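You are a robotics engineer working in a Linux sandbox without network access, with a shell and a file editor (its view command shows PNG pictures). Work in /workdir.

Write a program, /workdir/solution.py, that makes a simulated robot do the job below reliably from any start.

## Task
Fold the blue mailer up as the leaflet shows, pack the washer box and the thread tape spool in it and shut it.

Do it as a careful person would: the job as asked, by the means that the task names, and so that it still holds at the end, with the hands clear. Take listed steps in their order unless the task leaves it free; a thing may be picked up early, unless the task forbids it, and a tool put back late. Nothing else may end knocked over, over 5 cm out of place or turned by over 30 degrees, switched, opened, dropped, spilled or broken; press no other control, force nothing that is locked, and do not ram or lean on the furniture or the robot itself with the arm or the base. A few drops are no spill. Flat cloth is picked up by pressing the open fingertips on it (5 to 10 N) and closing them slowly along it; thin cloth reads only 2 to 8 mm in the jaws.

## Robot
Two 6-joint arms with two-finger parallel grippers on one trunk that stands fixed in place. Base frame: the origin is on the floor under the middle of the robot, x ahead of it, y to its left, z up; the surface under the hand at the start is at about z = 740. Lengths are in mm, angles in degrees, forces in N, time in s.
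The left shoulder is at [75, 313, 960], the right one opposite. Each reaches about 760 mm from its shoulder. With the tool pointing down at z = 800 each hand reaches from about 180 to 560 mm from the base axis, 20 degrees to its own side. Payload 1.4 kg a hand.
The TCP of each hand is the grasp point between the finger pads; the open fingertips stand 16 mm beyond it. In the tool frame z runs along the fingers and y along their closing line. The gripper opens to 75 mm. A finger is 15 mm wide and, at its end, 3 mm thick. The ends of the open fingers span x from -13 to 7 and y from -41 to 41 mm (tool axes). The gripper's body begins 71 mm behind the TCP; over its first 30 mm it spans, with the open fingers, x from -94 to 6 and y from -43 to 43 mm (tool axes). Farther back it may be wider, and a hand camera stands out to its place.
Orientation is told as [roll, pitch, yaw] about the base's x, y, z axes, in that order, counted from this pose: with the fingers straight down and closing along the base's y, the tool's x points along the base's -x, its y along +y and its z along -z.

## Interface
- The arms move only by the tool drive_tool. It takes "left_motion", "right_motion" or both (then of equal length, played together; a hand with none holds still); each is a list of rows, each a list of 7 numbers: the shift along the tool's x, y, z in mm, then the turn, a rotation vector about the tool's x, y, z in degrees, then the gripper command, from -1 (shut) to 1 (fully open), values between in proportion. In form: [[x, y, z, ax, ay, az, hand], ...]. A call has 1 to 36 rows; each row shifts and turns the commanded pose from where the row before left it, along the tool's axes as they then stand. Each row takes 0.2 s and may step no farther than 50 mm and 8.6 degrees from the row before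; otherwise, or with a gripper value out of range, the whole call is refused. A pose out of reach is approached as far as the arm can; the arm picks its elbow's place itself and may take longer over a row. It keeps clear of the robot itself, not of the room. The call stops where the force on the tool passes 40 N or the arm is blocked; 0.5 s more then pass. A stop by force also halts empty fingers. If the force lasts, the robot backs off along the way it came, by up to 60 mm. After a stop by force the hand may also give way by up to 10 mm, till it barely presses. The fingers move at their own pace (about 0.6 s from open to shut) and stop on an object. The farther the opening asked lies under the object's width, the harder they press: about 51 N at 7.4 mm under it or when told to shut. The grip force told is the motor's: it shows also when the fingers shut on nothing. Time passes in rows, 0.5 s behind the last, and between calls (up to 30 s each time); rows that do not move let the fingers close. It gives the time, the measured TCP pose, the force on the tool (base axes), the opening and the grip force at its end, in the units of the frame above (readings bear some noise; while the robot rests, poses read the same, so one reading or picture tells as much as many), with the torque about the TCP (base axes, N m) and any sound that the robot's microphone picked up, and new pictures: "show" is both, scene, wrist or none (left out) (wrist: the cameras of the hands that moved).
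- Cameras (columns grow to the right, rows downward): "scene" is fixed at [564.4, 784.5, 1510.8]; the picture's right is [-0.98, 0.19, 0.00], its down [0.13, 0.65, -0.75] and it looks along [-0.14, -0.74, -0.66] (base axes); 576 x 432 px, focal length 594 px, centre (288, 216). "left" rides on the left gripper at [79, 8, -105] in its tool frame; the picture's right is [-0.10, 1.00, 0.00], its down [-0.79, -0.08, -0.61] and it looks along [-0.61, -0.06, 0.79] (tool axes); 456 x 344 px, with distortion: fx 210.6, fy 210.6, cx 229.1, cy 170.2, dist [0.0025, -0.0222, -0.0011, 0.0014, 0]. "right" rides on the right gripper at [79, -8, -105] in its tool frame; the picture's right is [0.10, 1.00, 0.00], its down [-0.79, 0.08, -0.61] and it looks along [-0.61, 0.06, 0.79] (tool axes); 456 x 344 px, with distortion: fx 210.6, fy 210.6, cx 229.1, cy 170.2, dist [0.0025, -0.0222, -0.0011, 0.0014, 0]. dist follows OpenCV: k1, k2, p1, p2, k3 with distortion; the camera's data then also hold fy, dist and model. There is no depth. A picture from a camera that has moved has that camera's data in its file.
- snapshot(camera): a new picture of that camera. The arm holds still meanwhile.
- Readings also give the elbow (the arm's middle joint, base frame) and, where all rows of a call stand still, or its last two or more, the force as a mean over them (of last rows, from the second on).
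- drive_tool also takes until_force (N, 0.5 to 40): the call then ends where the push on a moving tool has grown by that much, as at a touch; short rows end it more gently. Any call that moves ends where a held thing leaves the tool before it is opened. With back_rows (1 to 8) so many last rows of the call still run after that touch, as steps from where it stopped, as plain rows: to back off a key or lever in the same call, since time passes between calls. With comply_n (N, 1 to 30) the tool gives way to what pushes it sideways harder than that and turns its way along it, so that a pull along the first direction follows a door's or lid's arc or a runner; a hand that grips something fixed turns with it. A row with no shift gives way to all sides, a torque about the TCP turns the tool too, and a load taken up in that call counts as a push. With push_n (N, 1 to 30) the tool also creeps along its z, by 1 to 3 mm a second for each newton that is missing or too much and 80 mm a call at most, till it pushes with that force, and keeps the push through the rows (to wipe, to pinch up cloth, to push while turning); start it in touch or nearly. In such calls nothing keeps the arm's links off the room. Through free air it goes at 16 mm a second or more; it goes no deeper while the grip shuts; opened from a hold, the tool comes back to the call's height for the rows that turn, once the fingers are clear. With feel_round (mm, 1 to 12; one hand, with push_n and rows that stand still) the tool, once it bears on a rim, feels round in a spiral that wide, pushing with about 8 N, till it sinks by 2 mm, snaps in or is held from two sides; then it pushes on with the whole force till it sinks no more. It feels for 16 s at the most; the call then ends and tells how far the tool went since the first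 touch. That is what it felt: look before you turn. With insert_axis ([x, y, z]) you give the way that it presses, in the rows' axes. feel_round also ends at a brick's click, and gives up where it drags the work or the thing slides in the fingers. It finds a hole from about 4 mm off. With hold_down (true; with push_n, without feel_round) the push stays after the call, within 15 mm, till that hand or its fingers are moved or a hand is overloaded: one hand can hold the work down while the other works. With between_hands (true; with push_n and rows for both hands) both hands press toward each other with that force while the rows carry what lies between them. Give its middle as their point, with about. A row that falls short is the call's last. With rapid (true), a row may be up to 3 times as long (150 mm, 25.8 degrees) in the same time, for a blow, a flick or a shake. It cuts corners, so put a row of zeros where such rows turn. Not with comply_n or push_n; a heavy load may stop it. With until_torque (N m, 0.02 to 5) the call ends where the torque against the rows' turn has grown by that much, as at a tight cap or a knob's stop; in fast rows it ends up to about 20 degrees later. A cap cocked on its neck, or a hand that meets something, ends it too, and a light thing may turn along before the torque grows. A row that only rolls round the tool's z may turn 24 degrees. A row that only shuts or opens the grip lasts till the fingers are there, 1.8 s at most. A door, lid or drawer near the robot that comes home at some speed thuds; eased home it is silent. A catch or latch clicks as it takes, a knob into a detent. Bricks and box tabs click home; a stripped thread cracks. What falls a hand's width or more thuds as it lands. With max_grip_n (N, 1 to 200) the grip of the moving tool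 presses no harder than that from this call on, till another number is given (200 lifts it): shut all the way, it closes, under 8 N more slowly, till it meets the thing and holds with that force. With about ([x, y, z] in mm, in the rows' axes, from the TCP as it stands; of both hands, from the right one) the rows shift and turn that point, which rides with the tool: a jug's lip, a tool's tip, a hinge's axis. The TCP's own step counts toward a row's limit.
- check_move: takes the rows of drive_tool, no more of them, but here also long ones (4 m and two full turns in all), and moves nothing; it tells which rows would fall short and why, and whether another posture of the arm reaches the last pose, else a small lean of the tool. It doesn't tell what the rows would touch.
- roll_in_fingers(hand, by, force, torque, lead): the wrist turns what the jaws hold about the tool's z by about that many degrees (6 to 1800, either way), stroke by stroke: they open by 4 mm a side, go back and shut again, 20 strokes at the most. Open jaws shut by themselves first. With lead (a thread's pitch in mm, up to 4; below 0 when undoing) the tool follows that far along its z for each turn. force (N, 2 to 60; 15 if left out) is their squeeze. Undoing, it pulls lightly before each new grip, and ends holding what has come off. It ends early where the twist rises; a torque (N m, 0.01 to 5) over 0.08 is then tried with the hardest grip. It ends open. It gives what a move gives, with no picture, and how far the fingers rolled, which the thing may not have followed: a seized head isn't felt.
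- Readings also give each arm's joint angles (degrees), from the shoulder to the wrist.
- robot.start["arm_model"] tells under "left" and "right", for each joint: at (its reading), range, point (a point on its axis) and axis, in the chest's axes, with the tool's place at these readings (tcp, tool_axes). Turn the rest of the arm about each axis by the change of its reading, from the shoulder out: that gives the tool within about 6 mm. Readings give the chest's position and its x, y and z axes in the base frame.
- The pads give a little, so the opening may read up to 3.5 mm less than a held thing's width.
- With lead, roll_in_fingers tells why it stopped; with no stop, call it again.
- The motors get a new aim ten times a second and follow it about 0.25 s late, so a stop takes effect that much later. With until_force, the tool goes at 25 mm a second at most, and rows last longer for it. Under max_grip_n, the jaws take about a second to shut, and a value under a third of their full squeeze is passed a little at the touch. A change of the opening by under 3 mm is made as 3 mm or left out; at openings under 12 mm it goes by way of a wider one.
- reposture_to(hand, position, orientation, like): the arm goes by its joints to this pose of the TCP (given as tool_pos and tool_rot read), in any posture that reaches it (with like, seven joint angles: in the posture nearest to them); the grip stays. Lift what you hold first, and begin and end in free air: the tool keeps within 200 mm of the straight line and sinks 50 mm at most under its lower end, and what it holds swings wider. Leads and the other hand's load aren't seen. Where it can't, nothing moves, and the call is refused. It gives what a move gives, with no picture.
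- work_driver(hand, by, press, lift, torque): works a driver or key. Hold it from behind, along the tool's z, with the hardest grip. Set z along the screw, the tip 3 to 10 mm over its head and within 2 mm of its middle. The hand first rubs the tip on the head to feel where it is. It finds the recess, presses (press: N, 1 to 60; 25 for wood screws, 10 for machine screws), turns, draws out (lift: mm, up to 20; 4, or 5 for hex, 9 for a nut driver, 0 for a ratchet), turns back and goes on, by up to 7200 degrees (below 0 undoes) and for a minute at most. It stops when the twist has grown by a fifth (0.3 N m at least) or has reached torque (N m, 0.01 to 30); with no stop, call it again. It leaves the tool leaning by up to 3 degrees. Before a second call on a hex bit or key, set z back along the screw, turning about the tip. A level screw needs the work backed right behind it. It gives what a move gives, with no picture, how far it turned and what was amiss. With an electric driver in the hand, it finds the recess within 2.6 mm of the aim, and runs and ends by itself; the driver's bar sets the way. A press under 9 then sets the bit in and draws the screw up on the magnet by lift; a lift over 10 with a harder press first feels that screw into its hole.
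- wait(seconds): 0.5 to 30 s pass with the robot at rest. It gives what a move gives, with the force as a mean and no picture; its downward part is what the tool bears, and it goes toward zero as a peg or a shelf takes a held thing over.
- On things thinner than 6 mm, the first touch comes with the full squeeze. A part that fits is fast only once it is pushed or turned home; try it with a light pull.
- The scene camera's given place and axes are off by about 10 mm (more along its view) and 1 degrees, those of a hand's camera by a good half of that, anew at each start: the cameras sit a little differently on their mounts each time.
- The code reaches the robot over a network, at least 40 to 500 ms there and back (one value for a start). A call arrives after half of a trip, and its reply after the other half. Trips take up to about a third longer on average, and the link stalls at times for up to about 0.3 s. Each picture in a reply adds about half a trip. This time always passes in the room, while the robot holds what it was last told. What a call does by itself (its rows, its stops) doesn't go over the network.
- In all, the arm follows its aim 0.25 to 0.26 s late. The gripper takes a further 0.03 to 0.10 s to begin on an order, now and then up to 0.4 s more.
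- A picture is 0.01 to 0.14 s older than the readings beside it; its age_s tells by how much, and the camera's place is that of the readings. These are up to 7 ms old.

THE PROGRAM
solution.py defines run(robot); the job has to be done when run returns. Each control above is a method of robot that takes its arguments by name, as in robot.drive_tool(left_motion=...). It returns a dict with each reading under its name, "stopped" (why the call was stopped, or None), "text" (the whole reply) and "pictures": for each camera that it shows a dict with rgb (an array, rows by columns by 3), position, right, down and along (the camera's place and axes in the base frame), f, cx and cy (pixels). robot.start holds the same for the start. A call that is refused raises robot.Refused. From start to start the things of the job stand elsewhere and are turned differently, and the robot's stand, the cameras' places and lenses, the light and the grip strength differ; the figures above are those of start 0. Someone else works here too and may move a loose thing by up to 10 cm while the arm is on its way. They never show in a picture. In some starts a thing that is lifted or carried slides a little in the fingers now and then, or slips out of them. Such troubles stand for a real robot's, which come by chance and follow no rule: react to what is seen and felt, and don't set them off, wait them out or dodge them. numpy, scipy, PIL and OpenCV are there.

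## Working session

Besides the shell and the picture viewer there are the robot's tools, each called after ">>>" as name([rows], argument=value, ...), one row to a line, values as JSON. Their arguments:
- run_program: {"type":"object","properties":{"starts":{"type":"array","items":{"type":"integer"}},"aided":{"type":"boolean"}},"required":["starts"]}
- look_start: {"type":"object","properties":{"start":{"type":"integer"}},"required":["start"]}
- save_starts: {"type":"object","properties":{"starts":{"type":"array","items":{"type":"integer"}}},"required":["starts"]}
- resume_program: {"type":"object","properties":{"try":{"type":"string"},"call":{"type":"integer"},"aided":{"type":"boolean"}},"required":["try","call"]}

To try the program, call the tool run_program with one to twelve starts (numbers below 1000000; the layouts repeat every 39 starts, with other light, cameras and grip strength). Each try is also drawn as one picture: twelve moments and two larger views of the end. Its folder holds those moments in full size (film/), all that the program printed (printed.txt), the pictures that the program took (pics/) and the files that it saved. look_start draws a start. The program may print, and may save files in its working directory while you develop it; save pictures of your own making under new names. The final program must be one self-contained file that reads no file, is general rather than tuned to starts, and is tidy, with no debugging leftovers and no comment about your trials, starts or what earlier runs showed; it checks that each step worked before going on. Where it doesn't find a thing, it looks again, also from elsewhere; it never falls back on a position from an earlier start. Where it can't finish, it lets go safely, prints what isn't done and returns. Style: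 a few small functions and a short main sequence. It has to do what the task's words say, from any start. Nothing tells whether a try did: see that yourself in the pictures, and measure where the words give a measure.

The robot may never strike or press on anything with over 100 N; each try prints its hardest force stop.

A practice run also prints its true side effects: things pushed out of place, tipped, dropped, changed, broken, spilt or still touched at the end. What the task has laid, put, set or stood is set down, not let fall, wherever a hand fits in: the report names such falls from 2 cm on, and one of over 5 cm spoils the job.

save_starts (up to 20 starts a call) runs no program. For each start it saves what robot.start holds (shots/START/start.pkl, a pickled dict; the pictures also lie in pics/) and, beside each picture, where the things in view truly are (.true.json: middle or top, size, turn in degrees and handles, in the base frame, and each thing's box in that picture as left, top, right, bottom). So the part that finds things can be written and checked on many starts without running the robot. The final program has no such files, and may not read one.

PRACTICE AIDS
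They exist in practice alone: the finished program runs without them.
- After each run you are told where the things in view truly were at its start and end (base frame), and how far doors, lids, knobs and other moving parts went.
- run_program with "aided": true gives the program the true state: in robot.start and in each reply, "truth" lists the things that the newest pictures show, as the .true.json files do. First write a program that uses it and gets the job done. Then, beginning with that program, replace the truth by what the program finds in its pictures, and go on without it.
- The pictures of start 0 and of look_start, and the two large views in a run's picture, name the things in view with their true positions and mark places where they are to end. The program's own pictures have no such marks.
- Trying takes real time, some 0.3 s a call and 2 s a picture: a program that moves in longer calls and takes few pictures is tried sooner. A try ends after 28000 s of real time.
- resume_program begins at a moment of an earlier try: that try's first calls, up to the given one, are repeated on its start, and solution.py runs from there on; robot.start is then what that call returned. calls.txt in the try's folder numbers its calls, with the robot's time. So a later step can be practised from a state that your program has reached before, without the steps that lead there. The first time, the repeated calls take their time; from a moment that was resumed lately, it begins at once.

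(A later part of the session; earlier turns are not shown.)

```bash
cd /workdir/src; sed -n 420,800p steps.py; cat dev.py x1.py
```

```text
def rim_points(box, angles):
    return np.einsum("nij,nj->ni", (box @ panel_frames(angles))[RIM_PANEL, :3], np.c_[RIM_START, np.ones(len(RIM_START))])


def grasp(pose, tilt, slope=0, gap=75, force=0, pace=20):
    """The left hand round a good, leaning toward the x of its pose."""
    return aim(pose @ hinge([0, 0, 9], [1, 0, 0], slope), [-tilt / 14, 0, 2 + 6 * sin(tilt)], tilted(tilt), [1, 0, 0], gap,
               force=[0, 0, -force], pace=pace)


def choose_grasp(cell, good, pose, mailer, tilts):
    """How easily the good can be taken at this pose beside the mailer's points, and by which pose, tilt and slope."""
    def ease(option):
        taking = grasp(*option)
        poses = taking.pose, taking.backed(100).pose, taking.shifted(30 * UP).pose
        return min(*(leeway(-1, each) for each in poses), *(clearance(each, points) / 2 - 4 for each in poses), 14) - abs(option[2]) / 3
    others = [apply(at, GOODS[0].solid * [1.4, 1.4, 1]) for other, at in cell.goods.items() if other is not good and at is not None]
    points = np.vstack([mailer[mailer[:, 2] > TABLE + 10], *others, np.zeros(3)])
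    poses = [pose @ frame(turn(UP, heading)) for heading in range(0, 360, 20 if good.round else 180)]
    best = max(product(poses, tilts, (0,) if good.round else (0, -10, 10)), key=ease)
    return ease(best), best


def seek(cell, good, views):
    """Finds the good in these views or, failing that, from elsewhere."""
    for stand in (*STANDS, None):
        cell.goods[good] = find_good(views, good, cell.table, cell.box @ panel_frames(cell.angles))
        if cell.goods[good] is not None:
            return
        check(stand is not None, f"the {good.name} isn't to be seen")
        views = cell.tour(frame(p=50 * UP) @ stand, SURVEY)


def within_reach(pose):
    """The pose, or one nearer to the left arm if it lies too far out for a grasp."""
    way = (shoulder(-1) - pose[:3, 3]) * [1, 1, 0]
    return frame(p=unit(way) * (norm(way) - FAR + 35)) @ pose if norm(way) > FAR else pose


def draw_near(cell, good):
    """Slides a good within reach, with a fingertip on top of it."""
    def tip(point, height, force=0, pace=15):
        return aim(np.eye(4), point + (good.height + height) * UP, UP + 1.1 * near, np.cross(near, UP),
                   force=force * (near / 2 - UP), pace=pace)
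    start, cell.goods[good] = cell.goods[good][:3, 3], within_reach(cell.goods[good])
    end = cell.goods[good][:3, 3]
    near = unit(end - start)
    cell.go(-1, tip(start + 30 * near, 60, pace=35), tip(start, 12), tip(start, -3, 3), tip(end, -3, 3),
            tip(end - 5 * near, 0), tip(end, 50))


def reach_round(cell, good, tilts):
    """Brings the open left hand round the good, with a look from above and one at the end. Gives the grasp."""
    arm, mailer = cell.arms[-1], rim_points(cell.box, cell.angles)
    for looks in range(10):
        if looks and within_reach(cell.goods[good]) is not cell.goods[good]:
            draw_near(cell, good)
        _, hold = choose_grasp(cell, good, within_reach(cell.goods[good]), mailer, tilts)
        near, over = grasp(*hold).backed(30), grasp(*hold).backed(100, 40)
        far = not looks or arm.opening < 70 or norm(over.pose[:3, 3] - arm.pose()[:3, 3]) > 60
        if far:
            cell.go(-1, over.shifted(60 * UP, 40), over)
        if not far or looks > 3:
            cell.go(-1, over, near, grasp(*hold).backed(14, 10), grasp(*hold, force=1, pace=5))
            seen = find_good([cell.view(-1)], good, cell.table, cell.box @ panel_frames(cell.angles))
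            if seen is None or norm(seen[:3, 3] - hold[0][:3, 3]) < 12:
                return hold
            cell.go(-1, near, over)
        seek(cell, good, [cell.view(-1)])
    raise Trouble(f"the hand can't get round the {good.name}")


def pick(cell, good, tilts):
    """Takes the good with the left hand and lifts it a little. Gives the hand's tilt."""
    hold = reach_round(cell, good, tilts)
    cell.go(-1, grasp(*hold, gap=0, force=1), *[grasp(*hold, gap=0)] * 3, grasp(*hold[:2], gap=0).shifted(26 * UP, 15),
            max_grip_n=25)
    check(holds(cell, good), f"the {good.name} wasn't caught")
    return hold[1]


def holds(cell, good):
    return -6 < cell.arms[-1].opening - good.width < 4


def put(cell, good, pose, tilt, over):
    """Carries the good by way of these poses, sets it down at the last one and lets go."""
    cell.go(-1, *(grasp(each, tilt, gap=0, pace=25) for each in over))
    check(holds(cell, good), f"the {good.name} has slipped out")
    cell.go(-1, grasp(frame(p=12 * UP) @ pose, tilt, gap=0, pace=12), grasp(pose, tilt, gap=0, force=1.5, pace=4))
    check(holds(cell, good), f"the {good.name} has slipped out")
    free = grasp(pose, tilt, gap=good.width + 7)
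    cell.go(-1, free, free, free.backed(20, 10), free.backed(45), free.backed(45).shifted(60 * UP), max_grip_n=200)


def swept_points(cell):
    """The points that the blank passes on its way to the edge and on to the bench, and those where the hands work."""
    lays, turned = [cell.box, *route(cell.box, cell.edge_pose, cell.turning)], cell.bench @ frame(turn(UP, 24))
    carried = [flat(*each) for each in np.linspace(place(cell.edge_pose), place(turned), 6)]
    carried += [cell.bench @ frame(turn(UP, yaw)) for yaw in (12, 0, -10)]
    hands = apply(cell.bench, list(product(range(-280, 281, 40), range(-100, 121, 44), [0])))
    return np.vstack([hands, *(rim_points(each, {}) for each in lays), *(rim_points(each, {"back": 45}) for each in carried)])


def clear_way(cell, good):
    """Moves the good aside if it lies in the blank's way or couldn't be packed from where it is."""
    def suits(pose, margin):
        return (norm((swept - pose[:3, 3])[:, :2], axis=1).min() > 45 + 2 * margin
                and choose_grasp(cell, good, pose, folded, TILTS)[0] > margin)
    swept, folded = swept_points(cell), rim_points(cell.bench, FOLDED)
    if cell.goods[good] is None:
        seek(cell, good, [])
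    if suits(cell.goods[good], 3):
        return
    spots = GRID[::5, ::5][(cell.table.room[::5, ::5] > 55) & (norm(GRID[::5, ::5] - shoulder(-1), axis=2) < 720)]
    others = [at[:3, 3] for other, at in cell.goods.items() if other is not good and at is not None]
    poses = [flat(*spot[:2], np.degrees(np.arctan2(*(shoulder(-1) - spot)[1::-1])))
             for spot in sorted(spots, key=lambda spot: norm(spot - cell.goods[good][:3, 3]))
             if all(norm(spot - other) > 95 for other in others)]
    pose = next((pose for margin in (8, 3, 0) for pose in poses if suits(pose, margin)), None)
    check(pose is not None, f"there is no room for the {good.name}")
    tilt = pick(cell, good, [tilt for tilt in (18, *TILTS) if leeway(-1, grasp(pose, tilt).pose) > 0] or TILTS)
    put(cell, good, pose, tilt, [frame(p=26 * UP) @ pose])
    cell.goods[good] = pose


def carry_in(cell, good):
    """Carries the good round the lid's wing and over the left side, and sets it on the floor's free half."""
    back_to_bench(cell)
    tilt = pick(cell, good, TILTS)
    start = apply(inv(cell.box), cell.goods[good][:3, 3])
    x, y = 31 * cell.free_half, tilt - 29
    way = [(-205, np.clip(start[1], 0, 110), 26), (-205, -5, 26), (-150, -5, 72), (x, -5, 72), (x, y, 62), (x, y, 3)]
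    *over, slot = [cell.box @ frame(turn(UP, -90), point) for point in way]
    put(cell, good, slot, tilt, over)
    cell.rest({-1: [cell.arms[-1].aim.shifted(-130 * cell.box[:3, 0] - 20 * cell.box[:3, 1])]})


def pack(cell, good):
    """Puts the good in the box, unless it has slipped into it already."""
    spot = find_inside(cell.look(), good, cell.box) if cell.tries else None
    if spot is None:
        carry_in(cell, good)
        spot = find_inside(cell.look(), good, cell.box)
    check(spot is not None, f"the {good.name} isn't in the box")
    cell.goods[good], cell.free_half = None, -1 if spot[0] > 0 else 1


# ---------------------------------------------------------------- the lid

LID_CREASE = np.array([0, 53.9, 59.5])


def lidded(box, side, lean):
    """The lid's frame, like a wall's, at this lean from the vertical."""
    return walled(box @ frame(p=58 * UP), side, 1, 90 + lean)


def flapped(box, side, lean, bend):
    return lidded(box, side, lean) @ frame(turn([-1, 0, 0], bend), 104.7 * UP)


def lean_of_lid(cell):
    return cell.angles["back"] + cell.angles["lid"] - 90


def take_lid(cell, side):
    """One hand holds the box by the lid, from the side, across the wing that is still flat."""
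    def grip(lean, gap=0, press=0):
        return aim(lidded(cell.box, side, lean), [59, 0, 28], tilted(65), -UP, gap, force=[0, 0, -press])
    if cell.holder != side:
        around = grip(lean_of_lid(cell), 56)
        cell.go(side, around.backed(125, 40), around, around.opened(0), grip(0, press=3), grip(0, press=3))
        check(pinches_card(cell, side), "the lid wasn't caught")
        cell.angles["lid"] = 90 - cell.angles["back"]
        cell.hold(side)
        cell.look()


def take_flap(cell, side):
    """One hand holds the box by the folded flap."""
    F = flapped(cell.box, side, lean_of_lid(cell), cell.angles["flap"])
    around, pressed = (aim(F, [44, 0, 22], tilted(45), [1, 0, 0], gap, force=-press * F[2, :3]) for gap, press in ((40, 0), (0, 5)))
    cell.go(side, around.backed(70, 40), around, around.opened(0), pressed, pressed)
    check(pinches_card(cell, side), "the flap wasn't caught")
    cell.hold(side)
    cell.look()


def fold_wing(cell, side):
    """One finger sweeps the wing inward; the other gets behind the lid, and both squeeze the wing on."""
    def sweep(angle, gap=0, force=0, clear=0, out=35):
        normal = np.array([-sin(angle), cos(angle), 0])
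        point = [77 + out * cos(angle), out * sin(angle), np.interp(angle, [90, 150], [48, 36])]
        point = point - (clear + np.interp(angle, [0, 80, 100], [5.5, 4.5, 1.5])) * normal
        wrist = tilted(65) + [0, np.interp(angle, [0, 60, 95, 135], [.14, .25, .25, .05]), 0]
        return aim(lidded(cell.box, side, lean_of_lid(cell)), point, wrist, -UP, gap, [0, -1, 0],
                   force * normal * [1, angle < 100, 0], pace=14)
    cell.work(sweep(0, clear=14).backed(50, 40), sweep(0, clear=14), sweep(20, 0, .9), sweep(40, 0, 1.7))
    cell.work(sweep(60, 0, 2.3), sweep(78, 46, 2.9))
    cell.work(sweep(95, 46, 3.3), sweep(115, 41, 3), sweep(135, 29, 2))
    cell.work(sweep(150, 19.3, out=32), sweep(160, 14, out=31))
    cell.wait(6)
    cell.work(sweep(135, 32, 1), sweep(110, 43), sweep(85, 46, clear=6), sweep(85, 46, clear=6).backed(45))
    cell.rest({side: []})
    cell.look({named(side, "wing"): 92})
    check(cell.angles[named(side, "wing")] > 86, "a wing doesn't stay in")


def fold_first_wing(cell):
    back_to_bench(cell)
    take_lid(cell, -1)
    fold_wing(cell, 1)


def fold_flap(cell):
    """Pokes the flap over, only so far that it still springs against the front wall when shut."""
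    def poke(angle, force=0, clear=0, pace=10):
        normal = np.array([0, cos(angle), -sin(angle)])
        out = np.interp(angle, [50, 100], [44, 37])
        point = [25, out * sin(angle), 104.7 + out * cos(angle)] - (5 + clear) * normal
        wrist = tilted(np.interp(angle, [0, 90], [36, 24])) + [0, .12, 0]
        return aim(lidded(cell.box, 1, lean_of_lid(cell)), point, wrist, [1, 0, 0],
                   force=force * np.array([0, cos(angle - 18), -sin(angle - 18)]), pace=pace)
    take_lid(cell, -1)
    cell.work(poke(0, clear=16).backed(55, 40), poke(0, clear=16, pace=20), poke(10, 1.5))
    reached, force = 10, 3
    for _ in range(14):
        goal = min(reached + 15, 104)
        cell.work(poke(goal, force))
        _, ahead, up = apply(inv(lidded(cell.box, 1, lean_of_lid(cell))), cell.arms[1].pose()[:3, 3])
        reached = np.degrees(np.arctan2(ahead, up - 104.7)) + 7
        force = np.clip(force + (goal - reached) / 8, 3, 10)
        if reached > 100:
            break
    cell.wait(4)
    cell.work(poke(80, 2), poke(55, clear=8), poke(55, clear=8).backed(50))
    cell.rest({1: []})
    cell.look({"flap": 62})
    check(cell.angles["flap"] > 45, "the flap doesn't stay bent")


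def fold_second_wing(cell):
    if cell.holder:
        let_go(cell, -1, 125, 36)
        cell.look()
    take_flap(cell, 1)
    fold_wing(cell, -1)
    let_go(cell, 1, gap=36)
    cell.look()


def straddle(box, lean, bend, force, loose=0):
    """The right hand astride the crease between lid and flap, with a finger on each."""
    front = apply(flapped(np.eye(4), 1, lean, bend), [0, -1.5, 33])
    gap = apply(lidded(np.eye(4), 1, lean), [0, -1.5, (front[2] - 60) / cos(lean)])[1] - front[1]
    return aim(box, front, tilted(np.interp(lean, [0, 26], [32, 12])), [1, 0, 0], gap + loose, [0, 1, 0],
               [0, -force / 10, -force], pace=12)


def wedged(cell):
    """The lid's lean and the flap's bend, as the places of the fingertips on them tell."""
    arm = cell.arms[1]
    tips = apply(inv(cell.box) @ arm.pose(), [[3, s * arm.opening / 2, 0] for s in (1, -1)]) - LID_CREASE
    front, rear = sorted(tips, key=lambda tip: tip[1])
    lean = np.degrees(np.arctan2(-rear[1], rear[2])) + 1
    _, back, up = turn([1, 0, 0], -lean) @ front
    return lean, np.degrees(np.arctan2(-back, up - 104.7)) + 5


def tighten_wedge(cell, least):
    """Squeezes the flap toward the lid till it will pass behind the front wall, but not till it loses its spring."""
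    for _ in range(4):
        (lean, bend), here = wedged(cell), cell.arms[1].aim
        check(cell.angles["flap"] > 97 and abs(lean - lean_of_lid(cell)) < 9, "the flap has slipped from the fingers")
        if bend > least:
            return
        cell.go(1, Aim(here.pose, here.gap - max(3, (least + 5 - bend) / 2.5), here.load, 4))
        cell.look({"lid": cell.angles["lid"], "flap": 116})
    raise Trouble("the flap doesn't bend far enough")


def tuck_flap(cell):
    """Wedges flap and lid between the fingers, and turns the hand about the lid's crease till the flap is in."""
    def at(lean, *grip):
        return straddle(cell.box @ hinge(LID_CREASE, [1, 0, 0], rest * (1 - lean / 48)), lean, *grip)
    rest = max(lean_of_lid(cell) - 3, 0)
    over = at(0, cell.angles["flap"], 0, 14)
    cell.go(1, over.shifted(cell.box[:3, :3] @ [60, -30, 40], 40), over.backed(20, 25), over, at(6, 85, 2.2, 14),
            at(11, 100, 3.6, 10), at(16, 102, 4), at(26, 116, 4.7))
    cell.look({"lid": 24 + rest / 2, "flap": 110})
    for lean, least in ((46, 116), (72, 113)):
        tighten_wedge(cell, least)
        here, crease = cell.arms[1].aim, apply(cell.box, LID_CREASE)
        cell.go(1, *(Aim(hinge(crease, cell.box[:3, 0], angle) @ here.pose, here.gap, here.load, 12)
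                     for angle in np.linspace(0, lean - lean_of_lid(cell), 4)[1:]))
        cell.look({"lid": lean, "flap": 120})
    check(lean_of_lid(cell) > 64 and cell.angles["flap"] > 95, "the flap hasn't gone in")


def shut(cell):
    """Tucks the flap in, presses the lid home and looks at it from low down."""
    def on_lid(lean, force=0, lift=0):
        point = apply(lidded(np.eye(4), 1, lean), [0, -1.5 - lift, 72])
        return aim(cell.box, point, [.15, .05, 1], [1, 0, 0], 66, [0, -1, 0], [0, 0, -force], [-33 * force, 0, 0], 12)
    if cell.tries:
        cell.look(*({"lid": lean, "flap": 80} for lean in (15, 45, 80)))
    if lean_of_lid(cell) < 64:
        tuck_flap(cell)
    else:
        cell.go(1, on_lid(73, lift=40))
    cell.go(1, on_lid(73, 4))
    cell.go(1, on_lid(82, 5.5), on_lid(90, 7), on_lid(91, 9))
    cell.wait(12)
    cell.rest({1: [on_lid(90, 3), on_lid(90, lift=10), on_lid(90, lift=60)]})
    cell.go(1, aim(cell.box, [200, -40, 40], [.85, -.1, .5], [0, -1, 0], pace=30))
    cell.angles["flap"] = 88
    cell.look({"lid": 90})
    cell.rest({1: []})
    check(lean_of_lid(cell) > 85, "the lid doesn't stay shut")


# ---------------------------------------------------------------- the job

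def get_clear(cell, side):
    """Lets go of what this hand holds, of a good only on the ground, and takes the hand back."""
    arm = cell.arms[side]
    here = arm.aim.opened(arm.aim.gap)
    if here.gap == 0 and arm.opening > 35:
        here = here.shifted((TABLE + 14 - here.pose[2, 3]) * UP, 10)
    slack = here.opened(min(arm.opening + 24, 75))
    if cell.bench is not None and norm(arm.pose() - home(cell.bench, side).pose) > 20:
        cell.go(side, here, slack, slack, slack.backed(60, 20), slack.backed(60).shifted(50 * UP), max_grip_n=200)
        cell.rest({side: []})


def attempt(cell, step, *args):
    """Tries a step up to four times, with a new look after each mishap. Gives what went wrong at last, or None."""
    for cell.tries in range(4):
        try:
            if cell.tries and cell.bench is not None:
                cell.look()
            step(cell, *args)
            return None
        except (Trouble, cell.robot.Refused) as trouble:
            mishap = trouble
        cell.hold(None)
        for side in (1, -1) * 2:
            with suppress(Trouble, cell.robot.Refused):
                get_clear(cell, side)
    return mishap


STEPS = [("finding the things", survey),
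         *((f"clearing the {good.name} out of the way", clear_way, good) for good in GOODS),
         ("sliding the blank to the edge", slide_to_edge),
         ("measuring the arms", measure_arms),
         ("raising the front and the back wall", swing_floor),
         ("creasing the front wall", crease_front),
         ("creasing the back wall", crease_back),
         *((f"folding in the {named(side, WALL[wall])} ear", fold_ear, side, wall) for side in (1, -1) for wall in (-1, 1)),
         *((f"locking the {named(side, 'side')}", fold_side, side) for side in (-1, 1)),
         *((f"packing the {good.name}", pack, good) for good in GOODS),
         ("folding the right wing", fold_first_wing),
         ("folding the flap", fold_flap),
         ("folding the left wing", fold_second_wing),
         ("shutting the lid", shut)]


def run(robot):
    cell = Cell(robot)
    for index, (name, *step) in enumerate(STEPS):
        if mishap := attempt(cell, *step):
            print(f"Gave up {name}: {mishap}. Not done: {', '.join(name for name, *_ in STEPS[index:])}.")
            return
    print("The mailer is folded, packed and shut.")


# ================================================================ dev harness
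import pickle, os, io, glob, time, sys, traceback
np.set_printoptions(precision=1, suppress=True, linewidth=220)
G_ = globals()
class Pk(pickle.Pickler):
    def persistent_id(s, o):
        if isinstance(o, type) and G_.get(o.__name__) is o and o.__name__ in ('Cell', 'Arm', 'Aim', 'View', 'Table'): return o.__name__
        if isinstance(o, Good): return 'good%d' % GOODS.index(o)
        if isinstance(o, Spy): return 'robot'
class Upk(pickle.Unpickler):
    def persistent_load(s, k): return GOODS[int(k[4:])] if k.startswith('good') else None if k == 'robot' else G_[k]
def dump(o, f):
    with open(f, 'wb') as h: Pk(h).dump(o)
def load(f): return Upk(open(f, 'rb')).load()
def _vs(s):
    d = {k: v for k, v in s.__dict__.items() if k not in ('known', 'blue', 'rgb')}
    if '_png' not in d: d['_png'] = s._png = cv2.imencode('.png', s.rgb)[1].tobytes()
    return d
def _vl(s, d): s.__dict__.update(d); s.rgb = cv2.imdecode(np.frombuffer(d['_png'], np.uint8), 1)
View.__getstate__, View.__setstate__ = _vs, _vl
def log(*a):
    with open('log.txt', 'a') as f: print(*a, file=f)
def tname(n):
    n = n.replace('blue mailer ', '').replace('wall top', 'top').replace(' wall', '').replace('lid wing', 'wing')
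    return 'flap' if 'flap' in n else n
def sh(n): return n.replace('right ', 'R').replace('left ', 'L').replace('front ear', 'fe').replace('back ear', 'be').replace('outer', 'o').replace('inner', 'i').replace('top', 't').replace('wing', 'w')
class Spy:
    def __init__(s, r, n=0, true=None): s.r, s.start, s.n, s.last, s.lastn, s.true, s.fresh = r, r.start, n, r.start, n, true or {}, set(); s.note(r.start)
    def note(s, rep):
        for t in rep.get('truth') or []: s.true[tname(t['name'])] = t; s.fresh.add(tname(t['name']))
    def __getattr__(s, k):
        if k == 'Refused': return s.r.Refused
        def f(**kw):
            rep = getattr(s.r, k)(**kw); s.n += 1; s.note(rep)
            if 'left_tool_pos' in rep: s.last, s.lastn = rep, s.n
            for l in rep['text'].split('\n'):
                if l and not l.startswith(('time_s', 'left_', 'right_', 'chest', 'left joints', 'right joints', 'stops so far')) and (k != 'snapshot' or 'heard' in l): log('    TEXT', s.n, l[:170])
            return rep
        return f
def truth_line(c):
    T = c.robot.true
    if 'blue mailer' not in T: return ''
    m = T['blue mailer']
    return 'true %s %s t%s ' % (m['centre'], m['yaw'], m['tilt']) + ' '.join('%s=%.0f%s' % (sh(k), T[k]['now'], '' if k in c.robot.fresh else '?') for k in PANELS if k in T and abs(T[k].get('now', 0)) > 3)
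def wrap(cls, name, after=None, before=None):
    f = getattr(cls, name)
    def g(s, *a, **k):
        b = before(s, *a, **k) if before else None
        try: return f(s, *a, **k)
        finally:
            if after: after(s, b, *a, **k)
    setattr(cls, name, g)
def caller():
    f = sys._getframe(2)
    while f.f_code.co_name in ('g', 'go', 'rest', 'move', 'caller', 'moved', 'tour', 'brace'): f = f.f_back
    return '%s:%d' % (f.f_code.co_name, f.f_lineno)
def moved(c, b, ways, **k):
    M = c.box if c.box is not None else np.eye(4); out = []
    for side in ways:
        a = c.arms[side]; T, W = inv(M) @ a.pose(), inv(M) @ a.aim.pose
        out.append('%s p%s e%s o%.1f' % (a.name[0], T[:3, 3].round(), (T - W)[:3, 3], a.opening))
    log('  #%d %s t%.0f' % (c.robot.n, caller(), c.robot.last['time_s']), ' | '.join(out))
    if caller().split(':')[0] in PEEK or caller() in PEEK:
        c.robot.fresh = set()
        for side in ways: c.view(side)
        log('       ', truth_line(c))
def viewed(f):
    def g(c, side):
        v = f(c, side); dump(v, 'v%03d.pkl' % c.robot.n); return v
    return g
def before_look(c, *a, **k):
    if not (a and isinstance(a[0], list)): c.robot.fresh = set()
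    return dict(box=c.box, angles=dict(c.angles), n=c.robot.n, holder=c.holder, t=time.process_time())
def looked(c, b, *a, **k):
    log('  LOOK %d %s cpu %.1f est %s' % (c.robot.n, caller(), time.process_time() - b['t'], place(c.box)), ' '.join('%s=%.0f' % (sh(k), v) for k, v in c.angles.items() if abs(v) > 3))
    log('       ', truth_line(c))
    if not (a and isinstance(a[0], list)): dump(dict(b, end=c.robot.n, args=a, true=c.robot.true, fresh=c.robot.fresh, box2=c.box, angles2=c.angles), 'look%03d.pkl' % c.robot.n)
    else: log('        edge %.0f %.0f' % (np.degrees(np.arctan2(*c.table.inward[1::-1])), c.table.edge), 'goal', None if c.edge_pose is None else place(c.edge_pose), 'errors', c.arms[-1].errors, c.arms[1].errors)
PEEK = ()
Cell.view = viewed(Cell.view)
wrap(Cell, 'move', moved); wrap(Cell, 'look', looked, before_look); wrap(Cell, 'see_blank', looked, before_look)
def sig(r): return np.r_[r['time_s'] / 3, r['left_tool_pos'], r['right_tool_pos'], r['left_tool_rot'], r['right_tool_rot']]
def dev_run(robot, steps, upto=None):
    first = None
    if robot.start['time_s'] > 1:
        fs = sorted(glob.glob('/workdir/runs/*/sig_*.npy'))[::-1]; f = min(fs, key=lambda f: norm(np.load(f) - sig(robot.start)).round(0))
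        d = load(f.replace('sig_', 'st_').replace('.npy', '.pkl')); cell = d['cell']; cell.robot = Spy(robot, d['n'], d['true']); cell.__dict__.setdefault('clicked', False); first = d['name']
        log('resumed', f, norm(np.load(f) - sig(robot.start)))
    else: cell = Cell(Spy(robot))
    for name, step, *args in steps:
        if first and name != first: continue
        first = None; r = cell.robot
        if r.lastn:
            key = '%03d_%s' % (r.lastn, name.replace(' ', '-')); dump(dict(cell=cell, n=r.lastn, name=name, true=r.true), 'st_%s.pkl' % key); np.save('sig_%s.npy' % key, sig(r.last))
        if name == upto: break
        log('== %s (call %d)' % (name, r.lastn))
        try: DO(cell, step, *args)
        except Exception as e:
            log('FAILED', name, traceback.format_exc(limit=-3) if not isinstance(e, Trouble) else e); print('FAILED', name, e)
            r.fresh = set(); [cell.view(s) for s in NAME]; log('       ', truth_line(cell)); break
    log('end', cell.robot.last['time_s'], 'cpu %.0f' % time.process_time())
def DO(cell, step, *args):
    def logged(cell, *a):
        try: step(cell, *a)
        except Exception as e: log('TROUBLE', step.__name__, e); print('TROUBLE', step.__name__, e); raise
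    m = attempt(cell, logged, *args)
    if m: raise m
SPLIT = ()
def splitting(f):
    def g(c, ways, **k):
        who = caller()
        if who.split(':')[0] not in SPLIT and who not in SPLIT: return f(c, ways, **k)
        for i in range(max(map(len, ways.values()))):
            f(c, {s: [w[min(i, len(w) - 1)]] for s, w in ways.items()}, **k); k = {}
            c.robot.fresh = set(); ims = [c.robot.snapshot(camera='scene')['pictures']['scene']['rgb']] + [c.robot.snapshot(camera=NAME[s])['pictures'][NAME[s]]['rgb'] for s in (-1, 1)]
            cv2.imwrite('s%03d.png' % (c.robot.n - 3), np.hstack([cv2.resize(i, (576, 432)) for i in ims])[..., ::-1]); log('       ', truth_line(c))
    return g
Cell.move = splitting(Cell.move)
NAMES='survey clearS clearW slide measure swing front back earRF earRB earLF earLB sideL sideR packS packW wingR flap wingL shut'.split()
STEPS=[(n,*s[1:]) for n,s in zip(NAMES,STEPS)]+[('end',None)]
PEEK=()
def run(robot): dev_run(robot,STEPS,'end')
```

```bash
cd /workdir; ls runs | tail -5; ls runs | wc -l; cat src/lg.sh; grep -H -E "TROUBLE|FAILED|left the tool|stopped" runs/0{64,65,69,72}*/log.txt 2>/dev/null | cut -c1-200 | head -60; ls runs/072* | head -20
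```

```text
072_start150
072_start2
072_start33
072_start4
072_start72
128
#!/bin/bash
# lg.sh run start from [to]
sed -n "/== $3/,/== ${4:-zzz}/p" /workdir/runs/$(printf %03d $((10#$1)))_start$2/log.txt | grep -v -e '^        edge' -e 'stops so far' | sed -E 's/ +/ /g; s/\[ /[/g; s/\.0\b//g; s/\. / /g; s/\.\]/]/g' | cut -c1-${W:-170}
runs/064_start1/log.txt:    TEXT 36 stopped in row 4 (left hand): the arm was blocked (arm near the other arm); the commanded pose is now the measured one
runs/064_start1/log.txt:TROUBLE slide_to_edge stopped in row 4 (left hand): the arm was blocked (arm near the other arm); the commanded pose is now the measured one
runs/064_start1/log.txt:    TEXT 136 stopped in row 6 (right hand): the held thing left the tool; the commanded pose is now the measured one
runs/064_start10/log.txt:    TEXT 128 stopped in row 7 (right hand): the held thing left the tool; the commanded pose is now the measured one
runs/064_start11/log.txt:TROUBLE fold_first_wing a wing doesn't stay in
runs/064_start12/log.txt:TROUBLE clear_way the thread tape spool wasn't caught
runs/064_start12/log.txt:    TEXT 59 stopped in row 1 (left hand): the arm was blocked (hand on the other arm); the commanded pose is now the measured one
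runs/064_start12/log.txt:TROUBLE slide_to_edge stopped in row 1 (left hand): the arm was blocked (hand on the other arm); the commanded pose is now the measured one
runs/064_start12/log.txt:TROUBLE swing_floor the front wall wasn't caught
runs/064_start12/log.txt:    TEXT 144 stopped in row 7 (left hand): the held thing left the tool; the commanded pose is now the measured one
runs/064_start12/log.txt:    TEXT 245 stopped in row 1 (right hand): the held thing left the tool; the commanded pose is now the measured one
runs/064_start12/log.txt:    TEXT 249 stopped in row 1 (right hand): the held thing left the tool; the commanded pose is now the measured one
runs/064_start12/log.txt:    TEXT 253 stopped in row 1 (right hand): the held thing left the tool; the commanded pose is now the measured one
runs/064_start12/log.txt:TROUBLE shut the flap slips from the fingers
runs/064_start12/log.txt:TROUBLE shut the flap slips from the fingers
runs/064_start12/log.txt:TROUBLE shut the flap slips from the fingers
runs/064_start12/log.txt:TROUBLE shut the flap slips from the fingers
runs/064_start12/log.txt:FAILED shut the flap slips from the fingers
runs/064_start2/log.txt:    TEXT 67 stopped in row 19 (right hand): the arm was blocked; the commanded pose is now the measured one
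runs/064_start2/log.txt:TROUBLE crease_back stopped in row 19 (right hand): the arm was blocked; the commanded pose is now the measured one
runs/064_start2/log.txt:    TEXT 112 stopped in row 7 (left hand): the held thing left the tool; the commanded pose is now the measured one
runs/064_start2/log.txt:    TEXT 134 stopped in row 7 (right hand): the held thing left the tool; the commanded pose is now the measured one
runs/064_start2/log.txt:    TEXT 214 stopped in row 1 (right hand): the held thing left the tool; the commanded pose is now the measured one
runs/064_start3/log.txt:TROUBLE clear_way the thread tape spool wasn't caught
runs/064_start3/log.txt:    TEXT 129 stopped in row 6 (left hand): the held thing left the tool; the commanded pose is now the measured one
runs/064_start3/log.txt:    TEXT 151 stopped in row 7 (right hand): the held thing left the tool; the commanded pose is now the measured one
runs/064_start5/log.txt:    TEXT 74 stopped in row 20 (right hand): the arm was blocked; the commanded pose is now the measured one
runs/064_start5/log.txt:TROUBLE crease_back stopped in row 20 (right hand): the arm was blocked; the commanded pose is now the measured one
runs/064_start5/log.txt:    TEXT 222 stopped in row 1 (right hand): the held thing left the tool; the commanded pose is now the measured one
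runs/064_start6/log.txt:    TEXT 125 stopped in row 7 (left hand): the held thing left the tool; the commanded pose is now the measured one
runs/064_start6/log.txt:TROUBLE fold_side the side has sprung open
runs/064_start6/log.txt:    TEXT 242 stopped in row 27 (right hand): the held thing left the tool; the commanded pose is now the measured one
runs/064_start6/log.txt:    TEXT 246 stopped in row 1 (right hand): the held thing left the tool; the commanded pose is now the measured one
runs/064_start7/log.txt:    TEXT 110 stopped in row 7 (left hand): the held thing left the tool; the commanded pose is now the measured one
runs/064_start7/log.txt:    TEXT 211 stopped in row 1 (right hand): the held thing left the tool; the commanded pose is now the measured one
runs/064_start9/log.txt:    TEXT 163 stopped in row 6 (right hand): the held thing left the tool; the commanded pose is now the measured one
runs/064_start9/log.txt:    TEXT 164 stopped in row 2 (right hand): the held thing left the tool; the commanded pose is now the measured one
runs/065_start14/log.txt:TROUBLE fold_first_wing a wing doesn't stay in
runs/065_start14/log.txt:    TEXT 221 stopped in row 1 (right hand): the held thing left the tool; the commanded pose is now the measured one
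runs/065_start15/log.txt:    TEXT 194 stopped in row 26 (right hand): the held thing left the tool; the commanded pose is now the measured one
runs/065_start16/log.txt:    TEXT 106 stopped in row 7 (left hand): the held thing left the tool; the commanded pose is now the measured one
runs/065_start16/log.txt:    TEXT 126 stopped in row 7 (right hand): the held thing left the tool; the commanded pose is now the measured one
runs/065_start17/log.txt:    TEXT 122 stopped in row 6 (right hand): the held thing left the tool; the commanded pose is now the measured one
runs/065_start19/log.txt:    TEXT 94 stopped in row 7 (left hand): the held thing left the tool; the commanded pose is now the measured one
runs/065_start19/log.txt:    TEXT 114 stopped in row 7 (right hand): the held thing left the tool; the commanded pose is now the measured one
runs/065_start19/log.txt:TROUBLE pack the washer box wasn't caught
runs/065_start19/log.txt:    TEXT 209 stopped in row 1 (right hand): the held thing left the tool; the commanded pose is now the measured one
runs/065_start20/log.txt:    TEXT 196 stopped in row 1 (right hand): the held thing left the tool; the commanded pose is now the measured one
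runs/065_start21/log.txt:    TEXT 16 stopped in row 3 (left hand): the force on the tool passed its limit at 40 N (the readings are from after the stop); the commanded pose is now the measured one
runs/065_start21/log.txt:TROUBLE clear_way stopped in row 3 (left hand): the force on the tool passed its limit at 40 N (the readings are from after the stop); the commanded pose is now the measured o
runs/065_start21/log.txt:    TEXT 121 stopped in row 7 (left hand): the held thing left the tool; the commanded pose is now the measured one
runs/065_start21/log.txt:    TEXT 213 stopped in row 1 (right hand): the held thing left the tool; the commanded pose is now the measured one
runs/065_start21/log.txt:    TEXT 217 stopped in row 1 (right hand): the held thing left the tool; the commanded pose is now the measured one
runs/065_start21/log.txt:    TEXT 224 stopped in row 1 (right hand): the held thing left the tool; the commanded pose is now the measured one
runs/065_start23/log.txt:    TEXT 121 stopped in row 6 (right hand): the held thing left the tool; the commanded pose is now the measured one
runs/065_start23/log.txt:    TEXT 122 stopped in row 1 (right hand): the held thing left the tool; the commanded pose is now the measured one
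runs/065_start23/log.txt:    TEXT 195 stopped in row 1 (right hand): the held thing left the tool; the commanded pose is now the measured one
runs/065_start23/log.txt:    TEXT 199 stopped in row 1 (right hand): the held thing left the tool; the commanded pose is now the measured one
runs/065_start23/log.txt:    TEXT 206 stopped in row 1 (right hand): the held thing left the tool; the commanded pose is now the measured one
runs/065_start24/log.txt:    TEXT 103 stopped in row 7 (left hand): the held thing left the tool; the commanded pose is now the measured one
runs/072_start111:
calls.txt
film
film.png
log.txt
look052.pkl
look058.pkl
look060.pkl
look064.pkl
look068.pkl
look071.pkl
look073.pkl
look077.pkl
look081.pkl
look101.pkl
look103.pkl
look120.pkl
look131.pkl
look144.pkl
look146.pkl
```

```bash
cd /workdir; grep -H -E "TROUBLE|FAILED" runs/0{65,69,72}*/log.txt 2>/dev/null | sed 's/runs\///; s/\/log.txt//' | cut -c1-170; df -h /workdir | tail -1; du -sh runs
```

```text
065_start14:TROUBLE fold_first_wing a wing doesn't stay in
065_start19:TROUBLE pack the washer box wasn't caught
065_start21:TROUBLE clear_way stopped in row 3 (left hand): the force on the tool passed its limit at 40 N (the readings are from after the stop); the commanded pose is n
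069_start32:TROUBLE clear_way the washer box wasn't caught
069_start33:TROUBLE swing_floor the front wall wasn't caught
069_start33:TROUBLE swing_floor the front wall wasn't caught
069_start33:TROUBLE swing_floor the front wall wasn't caught
069_start33:TROUBLE swing_floor the front wall wasn't caught
069_start33:FAILED swing the front wall wasn't caught
069_start6:TROUBLE fold_side the side has sprung open
069_start72:TROUBLE swing_floor the front wall wasn't caught
069_start72:TROUBLE swing_floor the front wall wasn't caught
069_start72:TROUBLE swing_floor the front wall wasn't caught
069_start72:TROUBLE swing_floor the front wall wasn't caught
069_start72:FAILED swing the front wall wasn't caught
072_start33:TROUBLE fold_second_wing a wing doesn't stay in
072_start4:TROUBLE fold_first_wing a wing doesn't stay in
072_start4:TROUBLE fold_flap the flap doesn't stay bent
/dev/vda        252G  9.7G   72G  12% /
8.1G	runs
```

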